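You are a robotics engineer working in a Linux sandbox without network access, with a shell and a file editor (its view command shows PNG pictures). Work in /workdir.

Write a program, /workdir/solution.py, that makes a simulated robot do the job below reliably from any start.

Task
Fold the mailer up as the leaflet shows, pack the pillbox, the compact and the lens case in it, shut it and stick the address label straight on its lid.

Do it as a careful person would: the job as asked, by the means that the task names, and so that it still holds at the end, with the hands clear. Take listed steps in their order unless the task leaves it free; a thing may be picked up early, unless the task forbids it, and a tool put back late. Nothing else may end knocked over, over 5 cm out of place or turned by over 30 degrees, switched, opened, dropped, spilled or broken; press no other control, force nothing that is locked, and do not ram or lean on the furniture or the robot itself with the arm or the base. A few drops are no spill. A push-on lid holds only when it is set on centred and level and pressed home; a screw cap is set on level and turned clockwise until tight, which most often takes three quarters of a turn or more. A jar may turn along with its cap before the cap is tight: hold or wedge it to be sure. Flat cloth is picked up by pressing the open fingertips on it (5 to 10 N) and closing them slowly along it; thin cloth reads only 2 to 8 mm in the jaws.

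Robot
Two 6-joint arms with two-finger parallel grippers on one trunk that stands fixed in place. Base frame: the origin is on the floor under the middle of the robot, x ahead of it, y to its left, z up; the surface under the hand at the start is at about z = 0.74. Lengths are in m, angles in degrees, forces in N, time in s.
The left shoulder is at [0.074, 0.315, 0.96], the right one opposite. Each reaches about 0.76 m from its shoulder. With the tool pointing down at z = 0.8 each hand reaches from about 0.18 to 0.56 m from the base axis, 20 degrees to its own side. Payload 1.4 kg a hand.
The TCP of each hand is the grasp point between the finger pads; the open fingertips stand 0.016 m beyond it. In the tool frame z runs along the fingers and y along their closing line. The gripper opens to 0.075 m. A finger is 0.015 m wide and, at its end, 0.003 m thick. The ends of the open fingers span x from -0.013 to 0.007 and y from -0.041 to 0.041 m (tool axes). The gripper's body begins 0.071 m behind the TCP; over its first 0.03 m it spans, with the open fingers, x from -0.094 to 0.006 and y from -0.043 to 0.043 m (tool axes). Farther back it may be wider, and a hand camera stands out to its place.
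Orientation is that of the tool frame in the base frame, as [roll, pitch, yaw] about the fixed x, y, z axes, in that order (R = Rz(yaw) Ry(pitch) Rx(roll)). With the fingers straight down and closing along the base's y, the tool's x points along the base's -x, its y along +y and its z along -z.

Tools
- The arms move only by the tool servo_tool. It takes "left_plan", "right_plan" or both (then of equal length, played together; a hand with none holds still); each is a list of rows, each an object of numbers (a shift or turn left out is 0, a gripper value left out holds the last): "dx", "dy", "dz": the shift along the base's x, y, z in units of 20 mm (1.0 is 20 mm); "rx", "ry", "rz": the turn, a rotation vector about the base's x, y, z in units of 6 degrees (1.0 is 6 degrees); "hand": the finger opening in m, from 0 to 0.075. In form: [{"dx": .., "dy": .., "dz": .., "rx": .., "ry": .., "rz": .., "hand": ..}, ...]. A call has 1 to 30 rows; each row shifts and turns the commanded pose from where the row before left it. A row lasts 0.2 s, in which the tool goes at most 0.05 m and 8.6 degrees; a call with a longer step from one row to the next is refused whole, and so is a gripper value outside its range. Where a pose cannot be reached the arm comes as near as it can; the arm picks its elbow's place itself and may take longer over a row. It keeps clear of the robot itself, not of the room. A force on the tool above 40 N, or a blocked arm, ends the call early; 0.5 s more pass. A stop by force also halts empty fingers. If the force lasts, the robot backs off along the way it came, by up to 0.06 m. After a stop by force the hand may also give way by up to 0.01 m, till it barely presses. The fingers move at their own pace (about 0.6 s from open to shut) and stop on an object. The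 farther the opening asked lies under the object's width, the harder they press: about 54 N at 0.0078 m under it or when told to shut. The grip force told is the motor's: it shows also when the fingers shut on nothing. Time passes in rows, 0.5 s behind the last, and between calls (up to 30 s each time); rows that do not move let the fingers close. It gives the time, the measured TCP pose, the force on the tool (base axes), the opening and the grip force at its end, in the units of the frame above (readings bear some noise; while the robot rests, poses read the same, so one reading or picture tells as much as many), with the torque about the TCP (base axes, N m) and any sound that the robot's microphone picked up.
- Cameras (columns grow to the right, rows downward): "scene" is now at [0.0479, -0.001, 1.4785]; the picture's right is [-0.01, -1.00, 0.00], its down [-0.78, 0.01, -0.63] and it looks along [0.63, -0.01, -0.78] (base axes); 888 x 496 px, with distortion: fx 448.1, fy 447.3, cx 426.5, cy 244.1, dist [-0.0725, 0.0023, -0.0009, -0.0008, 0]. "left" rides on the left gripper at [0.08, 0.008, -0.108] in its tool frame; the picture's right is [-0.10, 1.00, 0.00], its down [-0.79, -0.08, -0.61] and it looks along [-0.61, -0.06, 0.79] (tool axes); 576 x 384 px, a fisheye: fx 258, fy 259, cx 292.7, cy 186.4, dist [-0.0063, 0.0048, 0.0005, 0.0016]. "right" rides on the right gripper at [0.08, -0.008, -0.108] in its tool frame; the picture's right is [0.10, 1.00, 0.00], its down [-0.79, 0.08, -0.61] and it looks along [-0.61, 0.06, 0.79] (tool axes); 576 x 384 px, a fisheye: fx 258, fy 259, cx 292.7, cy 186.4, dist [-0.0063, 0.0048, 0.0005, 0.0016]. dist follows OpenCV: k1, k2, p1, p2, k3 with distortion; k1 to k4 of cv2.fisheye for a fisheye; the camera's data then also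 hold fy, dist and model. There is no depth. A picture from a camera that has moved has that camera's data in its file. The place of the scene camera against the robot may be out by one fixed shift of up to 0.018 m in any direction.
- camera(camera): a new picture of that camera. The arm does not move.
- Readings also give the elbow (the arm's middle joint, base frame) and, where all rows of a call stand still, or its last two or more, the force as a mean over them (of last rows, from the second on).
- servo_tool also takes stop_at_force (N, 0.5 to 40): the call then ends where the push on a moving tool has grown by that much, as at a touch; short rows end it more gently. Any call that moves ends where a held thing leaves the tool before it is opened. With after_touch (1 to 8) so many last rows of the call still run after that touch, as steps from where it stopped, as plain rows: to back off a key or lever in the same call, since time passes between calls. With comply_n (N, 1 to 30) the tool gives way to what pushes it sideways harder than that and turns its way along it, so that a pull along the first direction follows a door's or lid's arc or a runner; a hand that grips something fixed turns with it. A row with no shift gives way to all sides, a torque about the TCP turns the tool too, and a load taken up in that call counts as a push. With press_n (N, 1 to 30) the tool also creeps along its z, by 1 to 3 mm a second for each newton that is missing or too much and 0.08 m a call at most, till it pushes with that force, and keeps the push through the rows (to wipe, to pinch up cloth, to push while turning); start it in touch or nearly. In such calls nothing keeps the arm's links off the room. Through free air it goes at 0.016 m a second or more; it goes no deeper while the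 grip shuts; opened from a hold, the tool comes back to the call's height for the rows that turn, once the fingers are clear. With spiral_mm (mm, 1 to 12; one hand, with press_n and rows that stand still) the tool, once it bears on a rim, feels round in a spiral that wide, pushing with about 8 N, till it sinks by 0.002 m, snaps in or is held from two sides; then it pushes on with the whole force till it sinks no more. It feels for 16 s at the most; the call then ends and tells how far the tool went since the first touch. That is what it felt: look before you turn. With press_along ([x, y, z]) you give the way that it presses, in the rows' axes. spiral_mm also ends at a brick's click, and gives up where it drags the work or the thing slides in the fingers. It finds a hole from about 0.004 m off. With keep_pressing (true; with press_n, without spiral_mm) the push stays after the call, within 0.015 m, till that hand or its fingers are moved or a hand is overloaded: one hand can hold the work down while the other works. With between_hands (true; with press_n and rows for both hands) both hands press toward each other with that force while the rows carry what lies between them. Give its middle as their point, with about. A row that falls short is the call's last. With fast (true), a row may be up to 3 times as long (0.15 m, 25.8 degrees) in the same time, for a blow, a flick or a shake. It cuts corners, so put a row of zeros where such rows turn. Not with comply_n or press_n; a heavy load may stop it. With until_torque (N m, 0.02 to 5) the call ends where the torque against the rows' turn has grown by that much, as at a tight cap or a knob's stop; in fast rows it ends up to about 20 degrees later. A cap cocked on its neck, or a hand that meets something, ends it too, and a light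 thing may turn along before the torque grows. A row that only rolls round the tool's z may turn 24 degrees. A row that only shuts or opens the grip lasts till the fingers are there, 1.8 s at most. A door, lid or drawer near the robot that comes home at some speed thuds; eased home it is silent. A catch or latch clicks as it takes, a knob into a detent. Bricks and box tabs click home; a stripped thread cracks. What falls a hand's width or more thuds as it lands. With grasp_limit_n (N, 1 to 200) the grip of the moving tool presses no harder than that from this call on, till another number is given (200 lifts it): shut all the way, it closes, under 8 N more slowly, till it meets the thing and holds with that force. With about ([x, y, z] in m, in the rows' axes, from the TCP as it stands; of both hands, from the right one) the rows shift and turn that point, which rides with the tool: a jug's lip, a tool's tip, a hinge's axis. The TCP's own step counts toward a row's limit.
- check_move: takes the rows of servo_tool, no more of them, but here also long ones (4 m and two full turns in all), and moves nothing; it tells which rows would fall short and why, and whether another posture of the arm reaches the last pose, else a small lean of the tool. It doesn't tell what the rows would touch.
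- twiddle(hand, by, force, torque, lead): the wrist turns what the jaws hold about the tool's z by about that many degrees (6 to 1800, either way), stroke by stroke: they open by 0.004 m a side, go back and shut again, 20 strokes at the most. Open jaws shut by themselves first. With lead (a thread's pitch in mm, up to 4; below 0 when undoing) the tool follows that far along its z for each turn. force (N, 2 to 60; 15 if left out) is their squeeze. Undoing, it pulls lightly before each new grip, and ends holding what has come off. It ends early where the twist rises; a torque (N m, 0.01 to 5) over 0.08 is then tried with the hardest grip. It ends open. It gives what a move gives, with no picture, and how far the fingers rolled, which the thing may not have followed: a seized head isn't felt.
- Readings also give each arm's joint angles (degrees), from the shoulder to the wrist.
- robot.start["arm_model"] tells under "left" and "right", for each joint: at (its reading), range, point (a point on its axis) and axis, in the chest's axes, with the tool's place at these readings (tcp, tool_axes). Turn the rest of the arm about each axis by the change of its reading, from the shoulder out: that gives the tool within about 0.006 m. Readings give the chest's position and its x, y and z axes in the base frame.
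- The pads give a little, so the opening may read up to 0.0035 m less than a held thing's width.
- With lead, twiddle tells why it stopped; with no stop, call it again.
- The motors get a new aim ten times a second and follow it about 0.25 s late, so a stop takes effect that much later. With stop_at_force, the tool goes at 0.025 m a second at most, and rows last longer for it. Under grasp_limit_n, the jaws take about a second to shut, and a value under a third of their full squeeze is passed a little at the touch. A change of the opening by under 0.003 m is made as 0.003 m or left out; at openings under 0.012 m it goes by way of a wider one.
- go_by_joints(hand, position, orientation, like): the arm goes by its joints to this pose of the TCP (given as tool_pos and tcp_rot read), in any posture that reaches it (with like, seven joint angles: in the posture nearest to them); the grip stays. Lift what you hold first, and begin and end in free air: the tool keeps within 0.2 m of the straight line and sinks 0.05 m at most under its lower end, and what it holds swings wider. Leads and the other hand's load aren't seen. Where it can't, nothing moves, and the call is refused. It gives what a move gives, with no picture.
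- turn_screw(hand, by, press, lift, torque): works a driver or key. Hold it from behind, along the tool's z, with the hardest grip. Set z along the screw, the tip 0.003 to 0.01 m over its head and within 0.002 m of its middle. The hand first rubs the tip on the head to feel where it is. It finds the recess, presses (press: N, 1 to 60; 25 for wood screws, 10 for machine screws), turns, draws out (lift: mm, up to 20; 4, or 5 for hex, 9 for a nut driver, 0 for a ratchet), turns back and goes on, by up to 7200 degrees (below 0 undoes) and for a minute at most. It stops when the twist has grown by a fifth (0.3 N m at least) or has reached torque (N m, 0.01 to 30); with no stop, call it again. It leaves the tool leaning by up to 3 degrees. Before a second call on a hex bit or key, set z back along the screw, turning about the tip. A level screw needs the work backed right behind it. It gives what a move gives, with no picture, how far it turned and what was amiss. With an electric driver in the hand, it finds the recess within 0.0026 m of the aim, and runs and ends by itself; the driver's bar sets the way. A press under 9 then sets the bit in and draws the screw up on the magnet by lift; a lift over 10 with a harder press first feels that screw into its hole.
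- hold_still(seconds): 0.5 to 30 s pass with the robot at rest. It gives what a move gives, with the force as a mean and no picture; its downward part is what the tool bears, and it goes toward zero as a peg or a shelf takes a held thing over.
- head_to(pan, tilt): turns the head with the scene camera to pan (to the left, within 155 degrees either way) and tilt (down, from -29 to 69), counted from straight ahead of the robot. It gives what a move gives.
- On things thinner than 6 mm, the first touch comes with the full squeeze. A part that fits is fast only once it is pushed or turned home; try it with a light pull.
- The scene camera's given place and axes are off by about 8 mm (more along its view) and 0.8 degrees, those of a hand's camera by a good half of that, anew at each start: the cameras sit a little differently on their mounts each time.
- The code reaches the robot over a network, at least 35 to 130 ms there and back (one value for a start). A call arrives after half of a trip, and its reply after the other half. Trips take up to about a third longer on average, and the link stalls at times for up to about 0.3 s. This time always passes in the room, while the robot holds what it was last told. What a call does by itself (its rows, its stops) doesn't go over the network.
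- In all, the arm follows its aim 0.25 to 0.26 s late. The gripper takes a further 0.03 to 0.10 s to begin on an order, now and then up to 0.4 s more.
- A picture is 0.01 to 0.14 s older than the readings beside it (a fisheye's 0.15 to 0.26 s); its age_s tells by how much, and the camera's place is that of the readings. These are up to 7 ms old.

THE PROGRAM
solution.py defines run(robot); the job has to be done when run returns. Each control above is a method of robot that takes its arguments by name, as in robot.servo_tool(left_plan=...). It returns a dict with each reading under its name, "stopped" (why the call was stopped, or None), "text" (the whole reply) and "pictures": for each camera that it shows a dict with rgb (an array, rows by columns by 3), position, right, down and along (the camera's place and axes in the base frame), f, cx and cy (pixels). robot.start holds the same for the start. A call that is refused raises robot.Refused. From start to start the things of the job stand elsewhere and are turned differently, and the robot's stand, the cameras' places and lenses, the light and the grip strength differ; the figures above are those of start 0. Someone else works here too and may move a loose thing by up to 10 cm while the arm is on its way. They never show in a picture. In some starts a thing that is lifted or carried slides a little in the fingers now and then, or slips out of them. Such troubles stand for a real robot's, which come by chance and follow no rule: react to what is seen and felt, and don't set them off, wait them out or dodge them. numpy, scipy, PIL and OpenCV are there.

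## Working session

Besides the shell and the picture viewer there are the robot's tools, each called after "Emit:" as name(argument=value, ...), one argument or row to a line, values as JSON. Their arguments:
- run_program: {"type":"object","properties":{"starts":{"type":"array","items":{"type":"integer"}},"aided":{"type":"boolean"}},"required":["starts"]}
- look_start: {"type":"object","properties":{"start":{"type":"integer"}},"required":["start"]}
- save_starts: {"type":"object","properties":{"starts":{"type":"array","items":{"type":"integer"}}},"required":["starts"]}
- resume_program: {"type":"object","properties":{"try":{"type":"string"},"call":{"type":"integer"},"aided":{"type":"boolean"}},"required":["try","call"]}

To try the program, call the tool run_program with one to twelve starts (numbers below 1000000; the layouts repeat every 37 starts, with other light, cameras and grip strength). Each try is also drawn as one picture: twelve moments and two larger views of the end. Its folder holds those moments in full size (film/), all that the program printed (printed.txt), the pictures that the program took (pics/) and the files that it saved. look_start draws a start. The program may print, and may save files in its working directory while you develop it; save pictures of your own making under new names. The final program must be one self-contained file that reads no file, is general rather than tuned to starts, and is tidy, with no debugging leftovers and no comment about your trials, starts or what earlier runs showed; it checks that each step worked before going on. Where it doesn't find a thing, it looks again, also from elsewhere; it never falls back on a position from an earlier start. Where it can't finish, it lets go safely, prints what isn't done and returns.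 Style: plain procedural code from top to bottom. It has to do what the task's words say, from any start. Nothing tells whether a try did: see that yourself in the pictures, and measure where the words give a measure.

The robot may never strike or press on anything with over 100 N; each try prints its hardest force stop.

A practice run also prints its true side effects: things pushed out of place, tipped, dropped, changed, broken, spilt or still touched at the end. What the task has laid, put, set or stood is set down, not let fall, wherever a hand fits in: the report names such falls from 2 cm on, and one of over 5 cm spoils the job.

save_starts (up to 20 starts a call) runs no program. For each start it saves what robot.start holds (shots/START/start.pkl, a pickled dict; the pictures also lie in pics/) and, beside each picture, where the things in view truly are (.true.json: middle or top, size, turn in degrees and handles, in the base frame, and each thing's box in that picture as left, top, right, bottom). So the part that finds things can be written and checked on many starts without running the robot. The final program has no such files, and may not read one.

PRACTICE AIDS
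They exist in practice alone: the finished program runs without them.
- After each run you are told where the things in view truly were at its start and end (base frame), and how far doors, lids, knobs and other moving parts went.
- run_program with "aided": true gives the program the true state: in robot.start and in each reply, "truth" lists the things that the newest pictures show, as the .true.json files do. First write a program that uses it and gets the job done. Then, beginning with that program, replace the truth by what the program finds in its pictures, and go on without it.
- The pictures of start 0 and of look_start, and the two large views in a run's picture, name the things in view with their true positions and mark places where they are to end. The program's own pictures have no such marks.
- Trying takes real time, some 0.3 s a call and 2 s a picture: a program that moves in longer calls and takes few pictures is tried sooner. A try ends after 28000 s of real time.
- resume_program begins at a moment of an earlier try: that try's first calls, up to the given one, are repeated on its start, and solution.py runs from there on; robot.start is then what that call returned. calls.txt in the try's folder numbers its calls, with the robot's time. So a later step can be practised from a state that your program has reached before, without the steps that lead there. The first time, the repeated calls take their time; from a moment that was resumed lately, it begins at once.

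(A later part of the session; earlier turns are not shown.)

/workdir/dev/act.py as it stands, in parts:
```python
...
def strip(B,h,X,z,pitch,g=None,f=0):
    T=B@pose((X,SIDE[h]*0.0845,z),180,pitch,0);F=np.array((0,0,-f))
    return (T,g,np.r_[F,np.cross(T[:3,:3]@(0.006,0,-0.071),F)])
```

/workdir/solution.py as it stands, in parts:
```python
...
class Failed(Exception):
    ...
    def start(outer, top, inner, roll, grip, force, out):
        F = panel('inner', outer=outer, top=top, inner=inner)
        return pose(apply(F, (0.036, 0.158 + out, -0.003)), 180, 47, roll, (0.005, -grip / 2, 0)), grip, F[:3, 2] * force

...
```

View /workdir/runs/118_start1190/film.png

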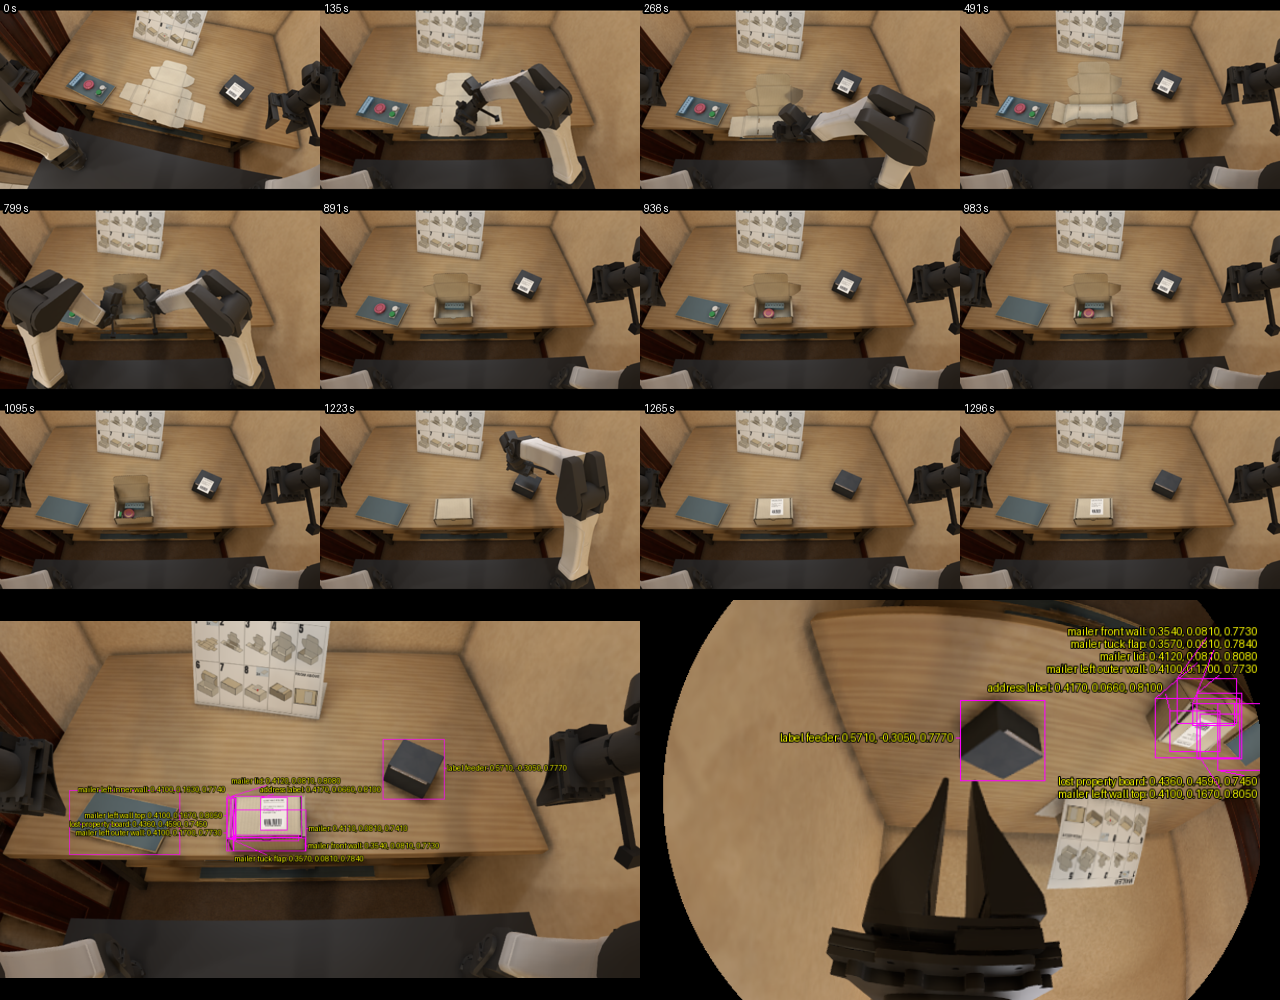

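```bash
cd /workdir; cat dev/probe.py; ls runs/118_start1190 runs/118_start1190/pics | tail -50; cat runs/118_start1190/printed.txt; sed -n 1,293p src/motion.py
```

```text
def run(robot):
    print('\n'.join(l for l in robot.start['text'].split('\n') if l.strip() and not l.startswith(('chest','head')) and 'elbow' not in l and 'torque' not in l and 'joint angles' not in l))
    r = robot.camera(camera='scene')
    for t in r.get('truth', []):
        if t['name'] in ('mailer', 'mailer front wall', 'mailer back wall'):
            print({k: v for k, v in t.items() if k in ('name', 'centre', 'yaw', 'tilt', 'now')})
    robot.camera(camera='left'); robot.camera(camera='right')
534_scene.json
534_scene.png
535_scene.json
535_scene.png
537_scene.json
537_scene.png
538_scene.json
538_scene.png
539_scene.json
539_scene.png
542_left.json
542_left.png
550_scene.json
550_scene.png
566_scene.json
566_scene.png
568_scene.json
568_scene.png
569_scene.json
569_scene.png
581_scene.json
581_scene.png
602_scene.json
602_scene.png
614_scene.json
614_scene.png
635_scene.json
635_scene.png
642_scene.json
642_scene.png
657_scene.json
657_scene.png
683_scene.json
683_scene.png
685_scene.json
685_scene.png
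690_right.json
690_right.png
701_right.json
701_right.png
702_scene.json
702_scene.png
721_scene.json
721_scene.png
722_scene.json
722_scene.png
739_scene.json
739_scene.png
740_scene.json
740_scene.png
The mailer is packed, shut and labelled.


# The joints are springs behind dry friction: how stiff they are, and how far they trail their aim
# when they go down and when they go up.
STIFF = np.array([80.0, 80.0, 80.0, 10.0, 10.0, 10.0])
TRAIL = np.radians([[-0.38, -2.1, -1.1, -1.35, -0.95, -0.72], [0.38, 1.5, 0.75, 1.1, 0.9, 0.72]])
PLAY = np.radians([0.25, 0.05, 0.0, 0.1, 0.2, 0.08])
MOST_BIAS = np.radians([1.2, 1.5, 1.2, 5, 5, 3])
TIP = 0.016
WIDE = 0.075
NO_PUSH = np.zeros(6)

S = {}


class Failed(Exception):
    """A step could not be done."""


def begin(robot):
    S.clear()
    S.update(robot=robot, reply=robot.start, heard=0, astray=set())
    if robot.start['t'] > 1: return  #dev
    for hand in SIDE:
        T = read_pose(robot.start, hand)
        mount = inv(T) @ cam_pose(robot.start['pictures'][hand])
        S[hand] = dict(aim=T, want=ik(hand, T)[0], way=np.zeros(6), push=NO_PUSH, trail=TRAIL.copy(),
                       grip=min(robot.start[hand + '_gripper_width'], WIDE), offset=np.zeros(6), play=PLAY.copy(),
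                       bias=np.zeros(6), mount=mount, eye=mount)


def jacobian(hand, q):
    L = links(hand, q)
    axes = [T[:3, a] for T, a in zip(L, (2, 1, 1, 1, 0, 2))]
    return np.array([np.r_[np.cross(a, L[-1][:3, 3] - T[:3, 3]), a] for a, T in zip(axes, L)]).T


def motor_angles(hand):
    return ik(hand, read_pose(S['reply'], hand))[0]


def joints(hand):
    """The true joint angles, as far as they are known."""
    H = S[hand]
    return motor_angles(hand) + H['offset'] - H['play'] * H['way']


def to_tip(T):
    return T @ frame(None, (0, 0, TIP))


def tip_ik(hand, T):
    return ik(hand, T @ frame(None, (0, 0, -TIP)))


def where(hand):
    """Pose of the point between the fingertips."""
    return to_tip(fk(hand, joints(hand)))


def angles_for(hand, T):
    """Joint angles for a fingertip pose; where that is only just within reach or not quite, the hand leans a little."""
    def leant(turn):
        return frame(rotmat(turn) @ T[:3, :3], T[:3, 3])

    for _ in range(30):
        q, margin = tip_ik(hand, T)
        if margin > 0.04:
            return q
        T = leant(0.008 * unit([tip_ik(hand, leant(axis))[1] - margin + 1e-9 for axis in 0.002 * np.eye(3)]))
    if margin < -0.02:
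        note('REACH', hand, np.degrees(q), T[:3, 3] * 1000)  #dev
        raise Failed('a place is out of the %s hand\'s reach' % hand)
    return q


def wanted(hand):
    return to_tip(fk(hand, S[hand]['want']))


def wrench(push):
    """A force, or a force and a torque, as six numbers."""
    return np.r_[push, 0, 0, 0][:6]


def send(rows, again=True, **options):
    """rows: hand -> list of (joint angles, opening, push). The aim leads by the friction and the push."""
    aims = {}
    for hand, path in rows.items():
        H = S[hand]
        aims[hand] = [(H['aim'], H['grip'])]
        for q, grip, push in path:
            H['way'] = np.clip(H['way'] + (q - H['want']) / np.radians(0.06), -1, 1)
            lead = H['trail'].mean(0) + H['way'] * (np.diff(H['trail'], axis=0)[0] / 2 + H['play'])
            lead = lead + jacobian(hand, q).T @ push / STIFF + H['bias'] - H['offset']
            H['aim'] = fk(hand, np.clip(q + lead, Q_LOW + 0.005, Q_HIGH - 0.005))
            H['want'], H['grip'], H['push'] = q, grip, push
            aims[hand].append((H['aim'], grip))
        clearance(hand, path)  #dev
    done, now = 0, {hand: a.pop(0)[0] for hand, a in aims.items()}
    while done < len(path):
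        plans, owner = {hand + '_plan': [] for hand in rows}, []
        for k in range(done, len(path)):
            steps = {hand: row_between(now[hand], a[k][0]) for hand, a in aims.items()}
            size = np.array([list(row.values()) for row in steps.values()])
            parts = int(max(np.linalg.norm(size[:, :3], axis=1).max() / 2.4,
                            np.linalg.norm(size[:, 3:], axis=1).max() / 1.38)) + 1
            if owner and len(owner) + parts > 30:
                break
            owner += [k] * parts
            for hand, row in steps.items():
                opening = float(np.clip(aims[hand][k][1], 0, WIDE))
                plans[hand + '_plan'] += [dict({n: v / parts for n, v in row.items()}, hand=opening)] * parts
                now[hand] = aims[hand][k][0]
        reply = S['reply'] = S['robot'].servo_tool(**plans, **options)
        said(reply)  #dev
        S['heard'] += 'click' in reply['text']
        if 'out of reach' in reply['text']:
            S['astray'] |= set(rows)
            shortfalls = re.findall(r'short by ([\d.]+) m', reply['text'])
            if 'would meet' in reply['text'] or any(float(m) > 0.002 for m in shortfalls):
                for hand in rows:
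                    S[hand]['aim'] = read_pose(reply, hand)
                raise Failed('an arm could not get where it had to')
            # A hand that falls short only in its turn goes on from the turn that it has.
            for hand in rows:
                if hand + ' hand out of reach' in reply['text']:
                    now[hand] = frame(read_pose(reply, hand)[:3, :3], now[hand][:3, 3])
        done = owner[-1] + 1
        if reply['stopped']:
            # A stop sets the aims of both hands back to where they are.
            for hand in SIDE:
                S[hand]['aim'] = now[hand] = read_pose(reply, hand)
            row = re.search(r'row (\d+)', reply['stopped'])
            go_on = 'held thing' in reply['stopped'] and row
            if not go_on:
                for hand in rows:
                    S[hand].update(way=np.zeros(6), push=NO_PUSH, bias=np.zeros(6))
                    S[hand]['want'] = joints(hand)
            for hand in SIDE:
                if hand not in rows and again:
                    send({hand: [(S[hand]['want'], S[hand]['grip'], S[hand]['push'])] * 2}, again=False)
            if not go_on:
                return False
            done = owner[int(row.group(1)) - 1]
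    for hand in rows:
        S[hand]['aim'] = now[hand]
    return True


def move(speed=0.12, rest=1, options=None, **paths):
    """Lead the fingertips through their paths together. A path is a pose or a list of poses, each alone or
    as (pose, opening, push), where None keeps what was; paths of several poses keep step with each other."""
    count = max(len(p) if isinstance(p, list) else 1 for p in paths.values())
    keys = {}
    for hand, path in paths.items():
        H = S[hand]
        keys[hand] = [(wanted(hand), H['grip'], H['push'])]
        for key in path if isinstance(path, list) else [path]:
            key = (key + (None,) * 2)[:3] if isinstance(key, tuple) else (key, None, None)
            keys[hand].append(tuple(old if new is None else new for old, new in zip(keys[hand][-1], key)))
        keys[hand] += [keys[hand][-1]] * (count + 1 - len(keys[hand]))
    rows = {hand: [] for hand in paths}
    for k in range(count):
        n = 1
        for key in keys.values():
            A, B = key[k][0], key[k + 1][0]
            way = max(np.linalg.norm(B[:3, 3] - A[:3, 3]), 0.2 * np.linalg.norm(rotvec(B[:3, :3] @ A[:3, :3].T)))
            n = max(n, math.ceil(way / (0.2 * speed) - 0.01))
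        for hand, key in keys.items():
            (A, g0, f0), (B, g1, f1) = key[k], key[k + 1]
            for i in range(1, n + 1):
                s = i / n
                rows[hand].append((angles_for(hand, blend(A, B, s)), g0 + (g1 - g0) * s, wrench(f0) * (1 - s) + wrench(f1) * s))
    for path in rows.values():
        path += [path[-1]] * rest
    return send(rows, **(options or {}))


def settle(*hands, within=0.001, tries=4):
    """In free air: learn the friction from what is missing, and close the gap."""
    for _ in range(tries):
        rows = {}
        for hand in hands:
            H = S[hand]
            gap = H['want'] - joints(hand)
            miss = jacobian(hand, H['want']) @ gap
            if np.linalg.norm(miss[:3]) < within and np.linalg.norm(miss[3:]) < 10 * within:
                continue
            for j in np.nonzero(np.abs(gap) > np.radians(0.05))[0]:
                if abs(H['way'][j]) > 0.9:
                    k = int(H['way'][j] > 0)
                    H['trail'][k, j] = np.clip(H['trail'][k, j] + 0.75 * gap[j], TRAIL[k, j] - 0.017, TRAIL[k, j] + 0.017)
                if gap[j] * H['way'][j] > 0 or abs(gap[j]) > np.radians(0.15):
                    H['way'][j] = np.sign(gap[j])
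            rows[hand] = [(H['want'], H['grip'], H['push'])] * 2
        if not rows:
            return
        send(rows)


def make_up(hand, gain=0.7):
    """Under load: add what the joints fell short by to their lead. Gives how far the fingertips are off."""
    H = S[hand]
    gap = H['want'] - joints(hand)
    H['bias'] = np.clip(H['bias'] + gain * gap, -MOST_BIAS, MOST_BIAS)
    return np.linalg.norm(where(hand)[:3, 3] - wanted(hand)[:3, 3])


def unload(hand):
    S[hand].update(bias=np.zeros(6), push=NO_PUSH)


def stay(hand, rows=3, grip=None, **options):
    """Keep the hand where it is for some rows, with another opening if one is given."""
    H = S[hand]
    send({hand: [(H['want'], H['grip'] if grip is None else grip, H['push'])] * rows}, **options)


def relax(hand, grip):
    """Take all load off the hand where it has got to, then open it."""
    unload(hand)
    S[hand].update(way=np.zeros(6))
    S[hand].update(want=joints(hand))
    stay(hand)
    stay(hand, 3, grip, grasp_limit_n=200)


def wait(seconds):
    S['reply'] = S['robot'].hold_still(seconds=seconds)


def width(hand):
    return S['reply'][hand + '_gripper_width']


def squeeze(hand):
    """Shut the jaws hard, and wait until they press."""
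    for _ in range(5):
        if S['reply'][hand + '_grip_force'] < 25 or S[hand]['grip'] > 0:
            stay(hand, 3, 0.0, grasp_limit_n=200)


def clamp(hand, what):
    """Shut the jaws, and see that they hold a layer of card."""
    squeeze(hand)
    note('clamped', what, width(hand), S['reply'][hand + '_grip_force'])  #dev
    if not 0.0008 < width(hand) < 0.006:
        raise Failed(what + ' was missed')


def reach_margin(hand, poses):
    return min(tip_ik(hand, T)[1] for T in poses)


def passable(hand, poses):
    """Whether the arm can go through the poses without meeting the robot."""
    H = S[hand]
    aims = [H['aim']] + [fk(hand, tip_ik(hand, T)[0] + H['trail'].mean(0) - H['offset']) for T in poses]
    text = S['robot'].check_move(**{hand + '_plan': [row_between(A, B) for A, B in zip(aims, aims[1:])]})['text']
    note('CHECK', text[:400].replace('\n', ' / '))  #dev
    return 'short by' not in text


def aim_at(hand, T):
    """In free air: go to a pose by the joints, whatever the arm was told before."""
    H, q = S[hand], tip_ik(hand, T)[0]
    aim = fk(hand, q + H['trail'].mean(0) - H['offset'])
    S['reply'] = S['robot'].go_by_joints(hand=hand, position=aim[:3, 3].tolist(),
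                                         orientation=Rot.from_matrix(aim[:3, :3]).as_euler('xyz', degrees=True).tolist())
    H.update(aim=aim, want=q, way=np.zeros(6))
    S['astray'].discard(hand)


def park(*hands):
    """Bring the hands out of the scene camera's view of the table; where they meet something, by a higher way."""
    for hand in hands:
        unload(hand)
    places = {hand: pose((0.3, 0.4 * SIDE[hand], 1.03), 180, 25) for hand in hands}
    if not move(0.2, **places) and not move(**{hand: [up(wanted(hand), 0.06), places[hand]] for hand in hands}):
        raise Failed('a hand met something on its way back')
    for hand in S['astray'] & set(hands):
        aim_at(hand, wanted(hand))


def picture(camera):
    pic = S['robot'].camera(camera=camera)['pictures'][camera]
    keep(camera, pic)  #dev
    return pic


def eye_of(hand):
    return fk(hand, joints(hand)) @ S[hand]['eye']
```

View /tmp/a.png

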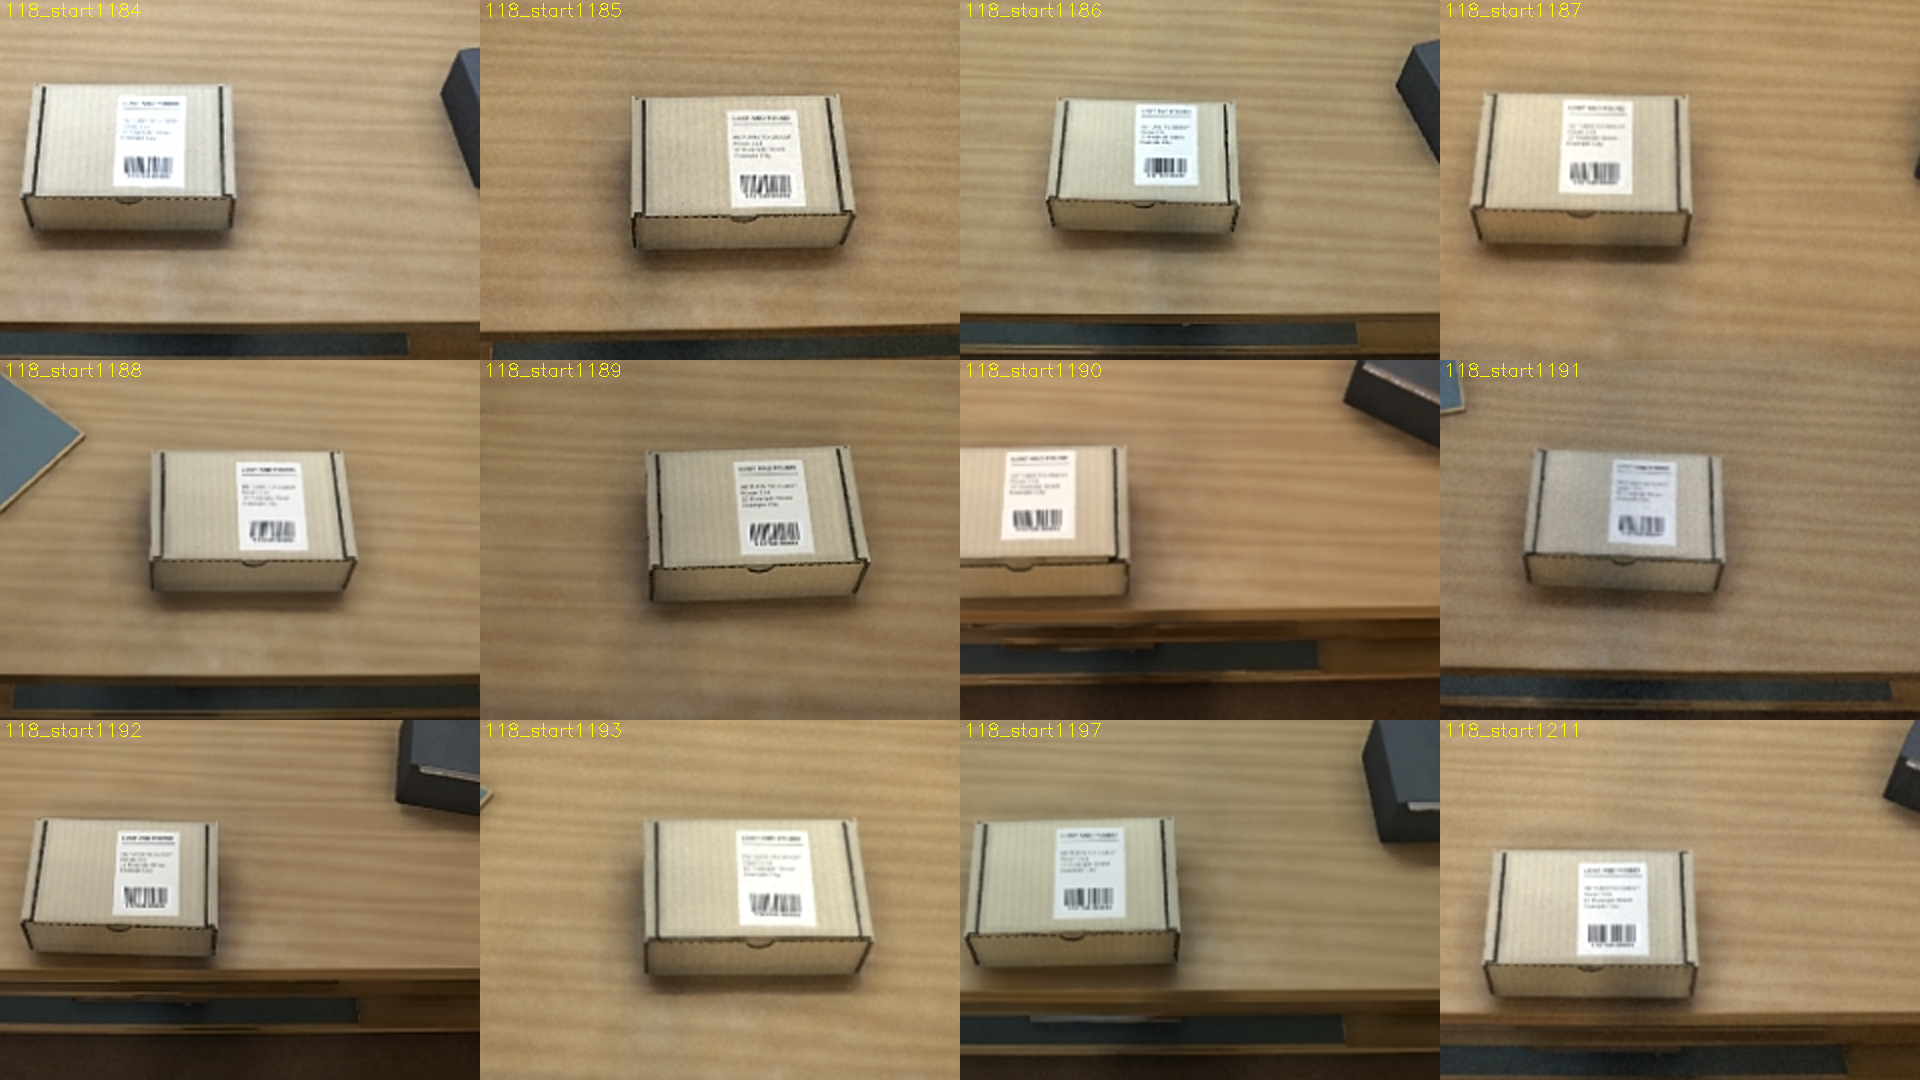

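```bash
cd /workdir; cat > dev/probe2.py <<'E'
def run(robot):
    print('\n'.join(l for l in robot.start['text'].split('\n') if l.strip() and not l.startswith(('chest','head','right')) and 'elbow' not in l and 'torque' not in l and 'joint angles' not in l))
    r = robot.camera(camera='left')
    for t in r.get('truth', []):
        if t['name'] in ('mailer', 'lens case'):
            print(t)
    robot.camera(camera='scene')
E
cp dev/probe2.py solution.py
```

```text
(no output)
```

Emit:
resume_program(
  try="118_start1190",
  call=506,
  aided=true,
)

```text
start 1190: the program ran to its end; ended at 957 s after 2 calls; force stops 1, the hardest at 40 N; side effects: lp lenses is still touched; picture: runs/119_start1190/film.png
truly, at the start (base frame, m): mailer middle [0.439, 0.063, 0.741], turned -96.0 degrees; pillbox middle [0.456, 0.541, 0.759], turned -14.0 degrees; mailer inside top [0.443, 0.063, 0.743], turned -96.0 degrees; compact middle [0.438, 0.464, 0.758], turned -14.0 degrees; lens case middle [0.419, 0.386, 0.758], turned -14.0 degrees; address label middle [0.539, -0.284, 0.815], turned -123.0 degrees; label feeder middle [0.571, -0.305, 0.777], turned -123.0 degrees; mailer right inner wall middle [0.419, -0.125, 0.741], turned to 0.0 degrees (shut 90.0, open 0.0); lost property board middle [0.436, 0.459, 0.745], turned -14.0 degrees; mailer right wall top middle [0.423, -0.091, 0.741], turned to 0.0 degrees (shut 90.0, open 0.0); mailer right front ear middle [0.341, -0.037, 0.741], turned to -0.0 degrees (shut 90.0, open 0.0); mailer right outer wall middle [0.426, -0.056, 0.741], turned to -0.0 degrees (shut 90.0, open 0.0); mailer right back ear middle [0.514, -0.056, 0.741], turned to 0.0 degrees (shut 90.0, open 0.0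)
truly, at the end (base frame, m): mailer middle [0.418, 0.083, 0.741], turned -88.0 degrees; pillbox middle [0.454, 0.083, 0.752], turned -91.0 degrees; mailer inside top [0.422, 0.083, 0.743], turned -88.0 degrees; compact middle [0.41, 0.111, 0.751], turned 3.0 degrees; lens case middle [0.381, 0.256, 0.797], turned -18.0 degrees; address label middle [0.539, -0.284, 0.815], turned -123.0 degrees; mailer left wall top middle [0.415, 0.168, 0.805], turned to 87.1 degrees (shut 90.0, open 0.0); mailer left outer wall middle [0.415, 0.171, 0.773], turned to 89.6 degrees (shut 90.0, open 0.0); mailer left inner wall middle [0.416, 0.164, 0.774], turned to 92.2 degrees (shut 90.0, open 0.0); mailer left lid wing middle [0.474, 0.185, 0.86], turned to -0.9 degrees (shut 90.0, open 0.0); mailer front wall middle [0.362, 0.081, 0.773], turned to 89.4 degrees (shut 90.0, open 0.0); mailer back wall middle [0.475, 0.085, 0.773], turned to 89.7 degrees (shut 90.0, open 0.0); mailer lid middle [0.477, 0.085, 0.859], turned to -1.2 degrees (shut 90.0, open 0.0); lost property board middle [0.436, 0.459, 0.745], turned -14.0 degrees; mailer tuck flap middle [0.479, 0.085, 0.942], turned to 0.1 degrees (shut 90.0, open 0.0); mailer right inner wall middle [0.421, 0.001, 0.774], turned to 92.4 degrees (shut 90.0, open 0.0)
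truly, parts that move: mailer right inner wall turns from 90 (shut) to 0 (open) degrees: 0 at the start, -0.1 to 123.9 on the way, 92.4 at the end; mailer right wall top turns from 90 (shut) to 0 (open) degrees: 0 at the start, 0 to 89.2 on the way, 86.9 at the end; mailer right front ear turns from 90 (shut) to 0 (open) degrees: -0 at the start, -35.7 to 171.2 on the way, 89.5 at the end; mailer right outer wall turns from 90 (shut) to 0 (open) degrees: -0 at the start, -2.7 to 90.5 on the way, 89.6 at the end; mailer right back ear turns from 90 (shut) to 0 (open) degrees: 0 at the start, -0.1 to 150.6 on the way, 89.5 at the end; mailer left inner wall turns from 90 (shut) to 0 (open) degrees: 0 at the start, 0 to 131.4 on the way, 92.2 at the end; mailer left front ear turns from 90 (shut) to 0 (open) degrees: -0 at the start, -35.7 to 165.9 on the way, 89.5 at the end; mailer left wall top turns from 90 (shut) to 0 (open) degrees: 0 at the start, -0.1 to 88.1 on the way, 87.1 at the end
t: 956.5
left_tool_pos: [0.3791, 0.2554, 0.806]
left_tcp_rot: [-178.9, 25.3, 161.2]
left_ft_force: [7.5, 1.3, -3.8]
left_gripper_width: 0.0292
left_grip_force: 10.9
left joints allow a turn about the tool's z of: [110.0, -130.0]
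stops so far: 1, the hardest at 40 N
{'name': 'mailer', 'centre': [0.418, 0.083, 0.741], 'size': [0.176, 0.113, 0.003], 'yaw': -88.0, 'tilt': 0, 'foot_top_z': [0.74, 0.743]}
{'name': 'lens case', 'centre': [0.381, 0.256, 0.797], 'size': [0.062, 0.03, 0.017], 'yaw': -18.0, 'tilt': 1, 'foot_top_z': [0.788, 0.806]}
```

Emit:
resume_program(
  try="118_start1190",
  call=508,
  aided=true,
)

```text
start 1190: the program ran to its end; ended at 962 s after 2 calls; force stops 0; side effects: lp lenses is still touched; picture: runs/120_start1190/film.png
truly, at the start (base frame, m): mailer middle [0.439, 0.063, 0.741], turned -96.0 degrees; pillbox middle [0.456, 0.541, 0.759], turned -14.0 degrees; mailer inside top [0.443, 0.063, 0.743], turned -96.0 degrees; compact middle [0.438, 0.464, 0.758], turned -14.0 degrees; lens case middle [0.419, 0.386, 0.758], turned -14.0 degrees; address label middle [0.539, -0.284, 0.815], turned -123.0 degrees; label feeder middle [0.571, -0.305, 0.777], turned -123.0 degrees; mailer right inner wall middle [0.419, -0.125, 0.741], turned to 0.0 degrees (shut 90.0, open 0.0); lost property board middle [0.436, 0.459, 0.745], turned -14.0 degrees; mailer right wall top middle [0.423, -0.091, 0.741], turned to 0.0 degrees (shut 90.0, open 0.0); mailer right front ear middle [0.341, -0.037, 0.741], turned to -0.0 degrees (shut 90.0, open 0.0); mailer right outer wall middle [0.426, -0.056, 0.741], turned to -0.0 degrees (shut 90.0, open 0.0); mailer right back ear middle [0.514, -0.056, 0.741], turned to 0.0 degrees (shut 90.0, open 0.0)
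truly, at the end (base frame, m): mailer middle [0.418, 0.083, 0.741], turned -88.0 degrees; pillbox middle [0.454, 0.083, 0.752], turned -91.0 degrees; mailer inside top [0.422, 0.083, 0.743], turned -88.0 degrees; compact middle [0.41, 0.111, 0.751], turned 3.0 degrees; lens case middle [0.406, 0.05, 0.802], turned -88.0 degrees; address label middle [0.539, -0.284, 0.815], turned -123.0 degrees; mailer right wall top middle [0.421, -0.003, 0.805], turned to 86.9 degrees (shut 90.0, open 0.0); mailer front wall middle [0.362, 0.081, 0.773], turned to 89.4 degrees (shut 90.0, open 0.0); mailer right inner wall middle [0.421, 0.001, 0.774], turned to 92.4 degrees (shut 90.0, open 0.0); mailer right front ear middle [0.39, -0.004, 0.772], turned to 89.5 degrees (shut 90.0, open 0.0); mailer right outer wall middle [0.422, -0.006, 0.773], turned to 89.6 degrees (shut 90.0, open 0.0); mailer right back ear middle [0.453, -0.001, 0.772], turned to 89.5 degrees (shut 90.0, open 0.0); mailer back wall middle [0.475, 0.085, 0.773], turned to 89.7 degrees (shut 90.0, open 0.0); mailer lid middle [0.477, 0.085, 0.859], turned to -1.2 degrees (shut 90.0, open 0.0); mailer right lid wing middle [0.481, -0.015, 0.86], turned to -0.7 degrees (shut 90.0, open 0.0); mailer left wall top middle [0.415, 0.168, 0.805], turned to 87.1 degrees (shut 90.0, open 0.0)
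truly, parts that move: mailer right inner wall turns from 90 (shut) to 0 (open) degrees: 0 at the start, 0 to 92.4 on the way, 92.4 at the end; mailer right wall top turns from 90 (shut) to 0 (open) degrees: 0 at the start, 0 to 86.9 on the way, 86.9 at the end; mailer right front ear turns from 90 (shut) to 0 (open) degrees: -0 at the start, -0 to 89.5 on the way, 89.5 at the end; mailer right outer wall turns from 90 (shut) to 0 (open) degrees: -0 at the start, -0 to 89.6 on the way, 89.6 at the end; mailer right back ear turns from 90 (shut) to 0 (open) degrees: 0 at the start, 0 to 89.5 on the way, 89.5 at the end; mailer left wall top turns from 90 (shut) to 0 (open) degrees: 87.1 at the start, 87.1 to 87.1 on the way, 87.1 at the end; mailer left outer wall turns from 90 (shut) to 0 (open) degrees: 89.6 at the start, 89.6 to 89.6 on the way, 89.6 at the end; mailer left inner wall turns from 90 (shut) to 0 (open) degrees: 92.2 at the start, 92.2 to 92.2 on the way, 92.2 at the end
t: 961.5
left_tool_pos: [0.4033, 0.0532, 0.8111]
left_tcp_rot: [170.9, 26.2, 86.8]
left_ft_force: [1.2, 0.4, 1.8]
left_gripper_width: 0.0292
left_grip_force: 10.9
left joints allow a turn about the tool's z of: [60.0, -180.0]
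stops so far: 1, the hardest at 40 N
{'name': 'mailer', 'centre': [0.418, 0.083, 0.741], 'size': [0.176, 0.113, 0.003], 'yaw': -88.0, 'tilt': 0, 'foot_top_z': [0.74, 0.743]}
{'name': 'lens case', 'centre': [0.406, 0.051, 0.802], 'size': [0.062, 0.03, 0.017], 'yaw': -88.0, 'tilt': 11, 'foot_top_z': [0.79, 0.814]}
```

Emit:
resume_program(
  try="118_start1190",
  call=509,
  aided=true,
)

```text
start 1190: the program ran to its end; ended at 963 s after 2 calls; force stops 0; side effects: lp lenses is still touched; picture: runs/121_start1190/film.png
truly, at the start (base frame, m): mailer middle [0.439, 0.063, 0.741], turned -96.0 degrees; pillbox middle [0.456, 0.541, 0.759], turned -14.0 degrees; mailer inside top [0.443, 0.063, 0.743], turned -96.0 degrees; compact middle [0.438, 0.464, 0.758], turned -14.0 degrees; lens case middle [0.419, 0.386, 0.758], turned -14.0 degrees; address label middle [0.539, -0.284, 0.815], turned -123.0 degrees; label feeder middle [0.571, -0.305, 0.777], turned -123.0 degrees; mailer right inner wall middle [0.419, -0.125, 0.741], turned to 0.0 degrees (shut 90.0, open 0.0); lost property board middle [0.436, 0.459, 0.745], turned -14.0 degrees; mailer right wall top middle [0.423, -0.091, 0.741], turned to 0.0 degrees (shut 90.0, open 0.0); mailer right front ear middle [0.341, -0.037, 0.741], turned to -0.0 degrees (shut 90.0, open 0.0); mailer right outer wall middle [0.426, -0.056, 0.741], turned to -0.0 degrees (shut 90.0, open 0.0); mailer right back ear middle [0.514, -0.056, 0.741], turned to 0.0 degrees (shut 90.0, open 0.0)
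truly, at the end (base frame, m): mailer middle [0.418, 0.083, 0.741], turned -88.0 degrees; pillbox middle [0.454, 0.083, 0.752], turned -91.0 degrees; mailer inside top [0.422, 0.083, 0.743], turned -88.0 degrees; compact middle [0.41, 0.111, 0.751], turned 3.0 degrees; lens case middle [0.406, 0.05, 0.802], turned -88.0 degrees; address label middle [0.539, -0.284, 0.815], turned -123.0 degrees; mailer right wall top middle [0.421, -0.003, 0.805], turned to 86.9 degrees (shut 90.0, open 0.0); mailer front wall middle [0.362, 0.081, 0.773], turned to 89.4 degrees (shut 90.0, open 0.0); mailer right inner wall middle [0.421, 0.001, 0.774], turned to 92.4 degrees (shut 90.0, open 0.0); mailer right front ear middle [0.39, -0.004, 0.772], turned to 89.5 degrees (shut 90.0, open 0.0); mailer right outer wall middle [0.422, -0.006, 0.773], turned to 89.6 degrees (shut 90.0, open 0.0); mailer right back ear middle [0.453, -0.001, 0.772], turned to 89.5 degrees (shut 90.0, open 0.0); mailer back wall middle [0.475, 0.085, 0.773], turned to 89.7 degrees (shut 90.0, open 0.0); mailer lid middle [0.477, 0.085, 0.859], turned to -1.2 degrees (shut 90.0, open 0.0); mailer right lid wing middle [0.481, -0.015, 0.86], turned to -0.7 degrees (shut 90.0, open 0.0); mailer left wall top middle [0.415, 0.168, 0.805], turned to 87.1 degrees (shut 90.0, open 0.0)
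truly, parts that move: mailer right inner wall turns from 90 (shut) to 0 (open) degrees: 0 at the start, 0 to 92.4 on the way, 92.4 at the end; mailer right wall top turns from 90 (shut) to 0 (open) degrees: 0 at the start, 0 to 86.9 on the way, 86.9 at the end; mailer right front ear turns from 90 (shut) to 0 (open) degrees: -0 at the start, -0 to 89.5 on the way, 89.5 at the end; mailer right outer wall turns from 90 (shut) to 0 (open) degrees: -0 at the start, -0 to 89.6 on the way, 89.6 at the end; mailer right back ear turns from 90 (shut) to 0 (open) degrees: 0 at the start, 0 to 89.5 on the way, 89.5 at the end; mailer left wall top turns from 90 (shut) to 0 (open) degrees: 87.1 at the start, 87.1 to 87.1 on the way, 87.1 at the end; mailer left outer wall turns from 90 (shut) to 0 (open) degrees: 89.6 at the start, 89.6 to 89.6 on the way, 89.6 at the end; mailer left inner wall turns from 90 (shut) to 0 (open) degrees: 92.2 at the start, 92.2 to 92.2 on the way, 92.2 at the end
t: 962.5
left_tool_pos: [0.4037, 0.0528, 0.8111]
left_tcp_rot: [170.8, 26.3, 86.8]
left_ft_force: [1.1, 0.4, 1.8]
left_gripper_width: 0.0292
left_grip_force: 10.9
stops so far: 1, the hardest at 40 N
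{'name': 'mailer', 'centre': [0.418, 0.083, 0.741], 'size': [0.176, 0.113, 0.003], 'yaw': -88.0, 'tilt': 0, 'foot_top_z': [0.74, 0.743]}
{'name': 'lens case', 'centre': [0.406, 0.05, 0.802], 'size': [0.062, 0.03, 0.017], 'yaw': -88.0, 'tilt': 11, 'foot_top_z': [0.79, 0.813]}
```

Emit:
resume_program(
  try="118_start1190",
  call=510,
  aided=true,
)

```text
start 1190: the program ran to its end; ended at 965 s after 2 calls; force stops 0; side effects: lp lenses is still touched; lp box front is still touched; picture: runs/122_start1190/film.png
truly, at the start (base frame, m): mailer middle [0.439, 0.063, 0.741], turned -96.0 degrees; pillbox middle [0.456, 0.541, 0.759], turned -14.0 degrees; mailer inside top [0.443, 0.063, 0.743], turned -96.0 degrees; compact middle [0.438, 0.464, 0.758], turned -14.0 degrees; lens case middle [0.419, 0.386, 0.758], turned -14.0 degrees; address label middle [0.539, -0.284, 0.815], turned -123.0 degrees; label feeder middle [0.571, -0.305, 0.777], turned -123.0 degrees; mailer right inner wall middle [0.419, -0.125, 0.741], turned to 0.0 degrees (shut 90.0, open 0.0); lost property board middle [0.436, 0.459, 0.745], turned -14.0 degrees; mailer right wall top middle [0.423, -0.091, 0.741], turned to 0.0 degrees (shut 90.0, open 0.0); mailer right front ear middle [0.341, -0.037, 0.741], turned to -0.0 degrees (shut 90.0, open 0.0); mailer right outer wall middle [0.426, -0.056, 0.741], turned to -0.0 degrees (shut 90.0, open 0.0); mailer right back ear middle [0.514, -0.056, 0.741], turned to 0.0 degrees (shut 90.0, open 0.0)
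truly, at the end (base frame, m): mailer middle [0.419, 0.037, 0.741], turned -85.0 degrees; pillbox middle [0.454, 0.045, 0.752], turned -88.0 degrees; mailer inside top [0.423, 0.037, 0.743], turned -85.0 degrees; compact middle [0.408, 0.071, 0.751], turned 6.0 degrees; lens case middle [0.411, -0.009, 0.762], turned -107.0 degrees; address label middle [0.539, -0.284, 0.815], turned -123.0 degrees; mailer right inner wall middle [0.426, -0.045, 0.774], turned to 92.7 degrees (shut 90.0, open 0.0); mailer right outer wall middle [0.427, -0.052, 0.773], turned to 89.6 degrees (shut 90.0, open 0.0); mailer right wall top middle [0.427, -0.048, 0.805], turned to 86.6 degrees (shut 90.0, open 0.0); mailer front wall middle [0.362, 0.031, 0.773], turned to 89.2 degrees (shut 90.0, open 0.0); mailer right back ear middle [0.458, -0.045, 0.772], turned to 89.5 degrees (shut 90.0, open 0.0); mailer back wall middle [0.475, 0.042, 0.773], turned to 89.7 degrees (shut 90.0, open 0.0); mailer lid middle [0.476, 0.042, 0.859], turned to -0.6 degrees (shut 90.0, open 0.0); mailer left inner wall middle [0.411, 0.118, 0.774], turned to 92.3 degrees (shut 90.0, open 0.0); mailer right lid wing middle [0.486, -0.058, 0.86], turned to -0.7 degrees (shut 90.0, open 0.0); mailer left outer wall middle [0.41, 0.125, 0.773], turned to 89.6 degrees (shut 90.0, open 0.0)
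truly, parts that move: mailer right inner wall turns from 90 (shut) to 0 (open) degrees: 0 at the start, 0 to 92.7 on the way, 92.7 at the end; mailer right wall top turns from 90 (shut) to 0 (open) degrees: 0 at the start, 0 to 86.9 on the way, 86.6 at the end; mailer right front ear turns from 90 (shut) to 0 (open) degrees: -0 at the start, -0 to -0 on the way, -0 at the end; mailer right outer wall turns from 90 (shut) to 0 (open) degrees: -0 at the start, -0 to 89.6 on the way, 89.6 at the end; mailer right back ear turns from 90 (shut) to 0 (open) degrees: 0 at the start, 0 to 89.5 on the way, 89.5 at the end; mailer left wall top turns from 90 (shut) to 0 (open) degrees: 87.1 at the start, 87.1 to 87.1 on the way, 87.1 at the end; mailer left outer wall turns from 90 (shut) to 0 (open) degrees: 89.6 at the start, 89.6 to 89.6 on the way, 89.6 at the end; mailer left inner wall turns from 90 (shut) to 0 (open) degrees: 92.2 at the start, 92.2 to 92.3 on the way, 92.3 at the end
t: 964.7
left_tool_pos: [0.4078, -0.0055, 0.772]
left_tcp_rot: [168.8, 24.8, 66.9]
left_ft_force: [0.8, 1.1, 2.2]
left_gripper_width: 0.0292
left_grip_force: 10.8
left joints allow a turn about the tool's z of: [40.0, -190.0]
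stops so far: 1, the hardest at 40 N
{'name': 'mailer', 'centre': [0.418, 0.037, 0.741], 'size': [0.176, 0.113, 0.003], 'yaw': -85.0, 'tilt': 0, 'foot_top_z': [0.74, 0.743]}
{'name': 'lens case', 'centre': [0.411, -0.009, 0.762], 'size': [0.062, 0.03, 0.017], 'yaw': -107.0, 'tilt': 13, 'foot_top_z': [0.749, 0.775]}
```

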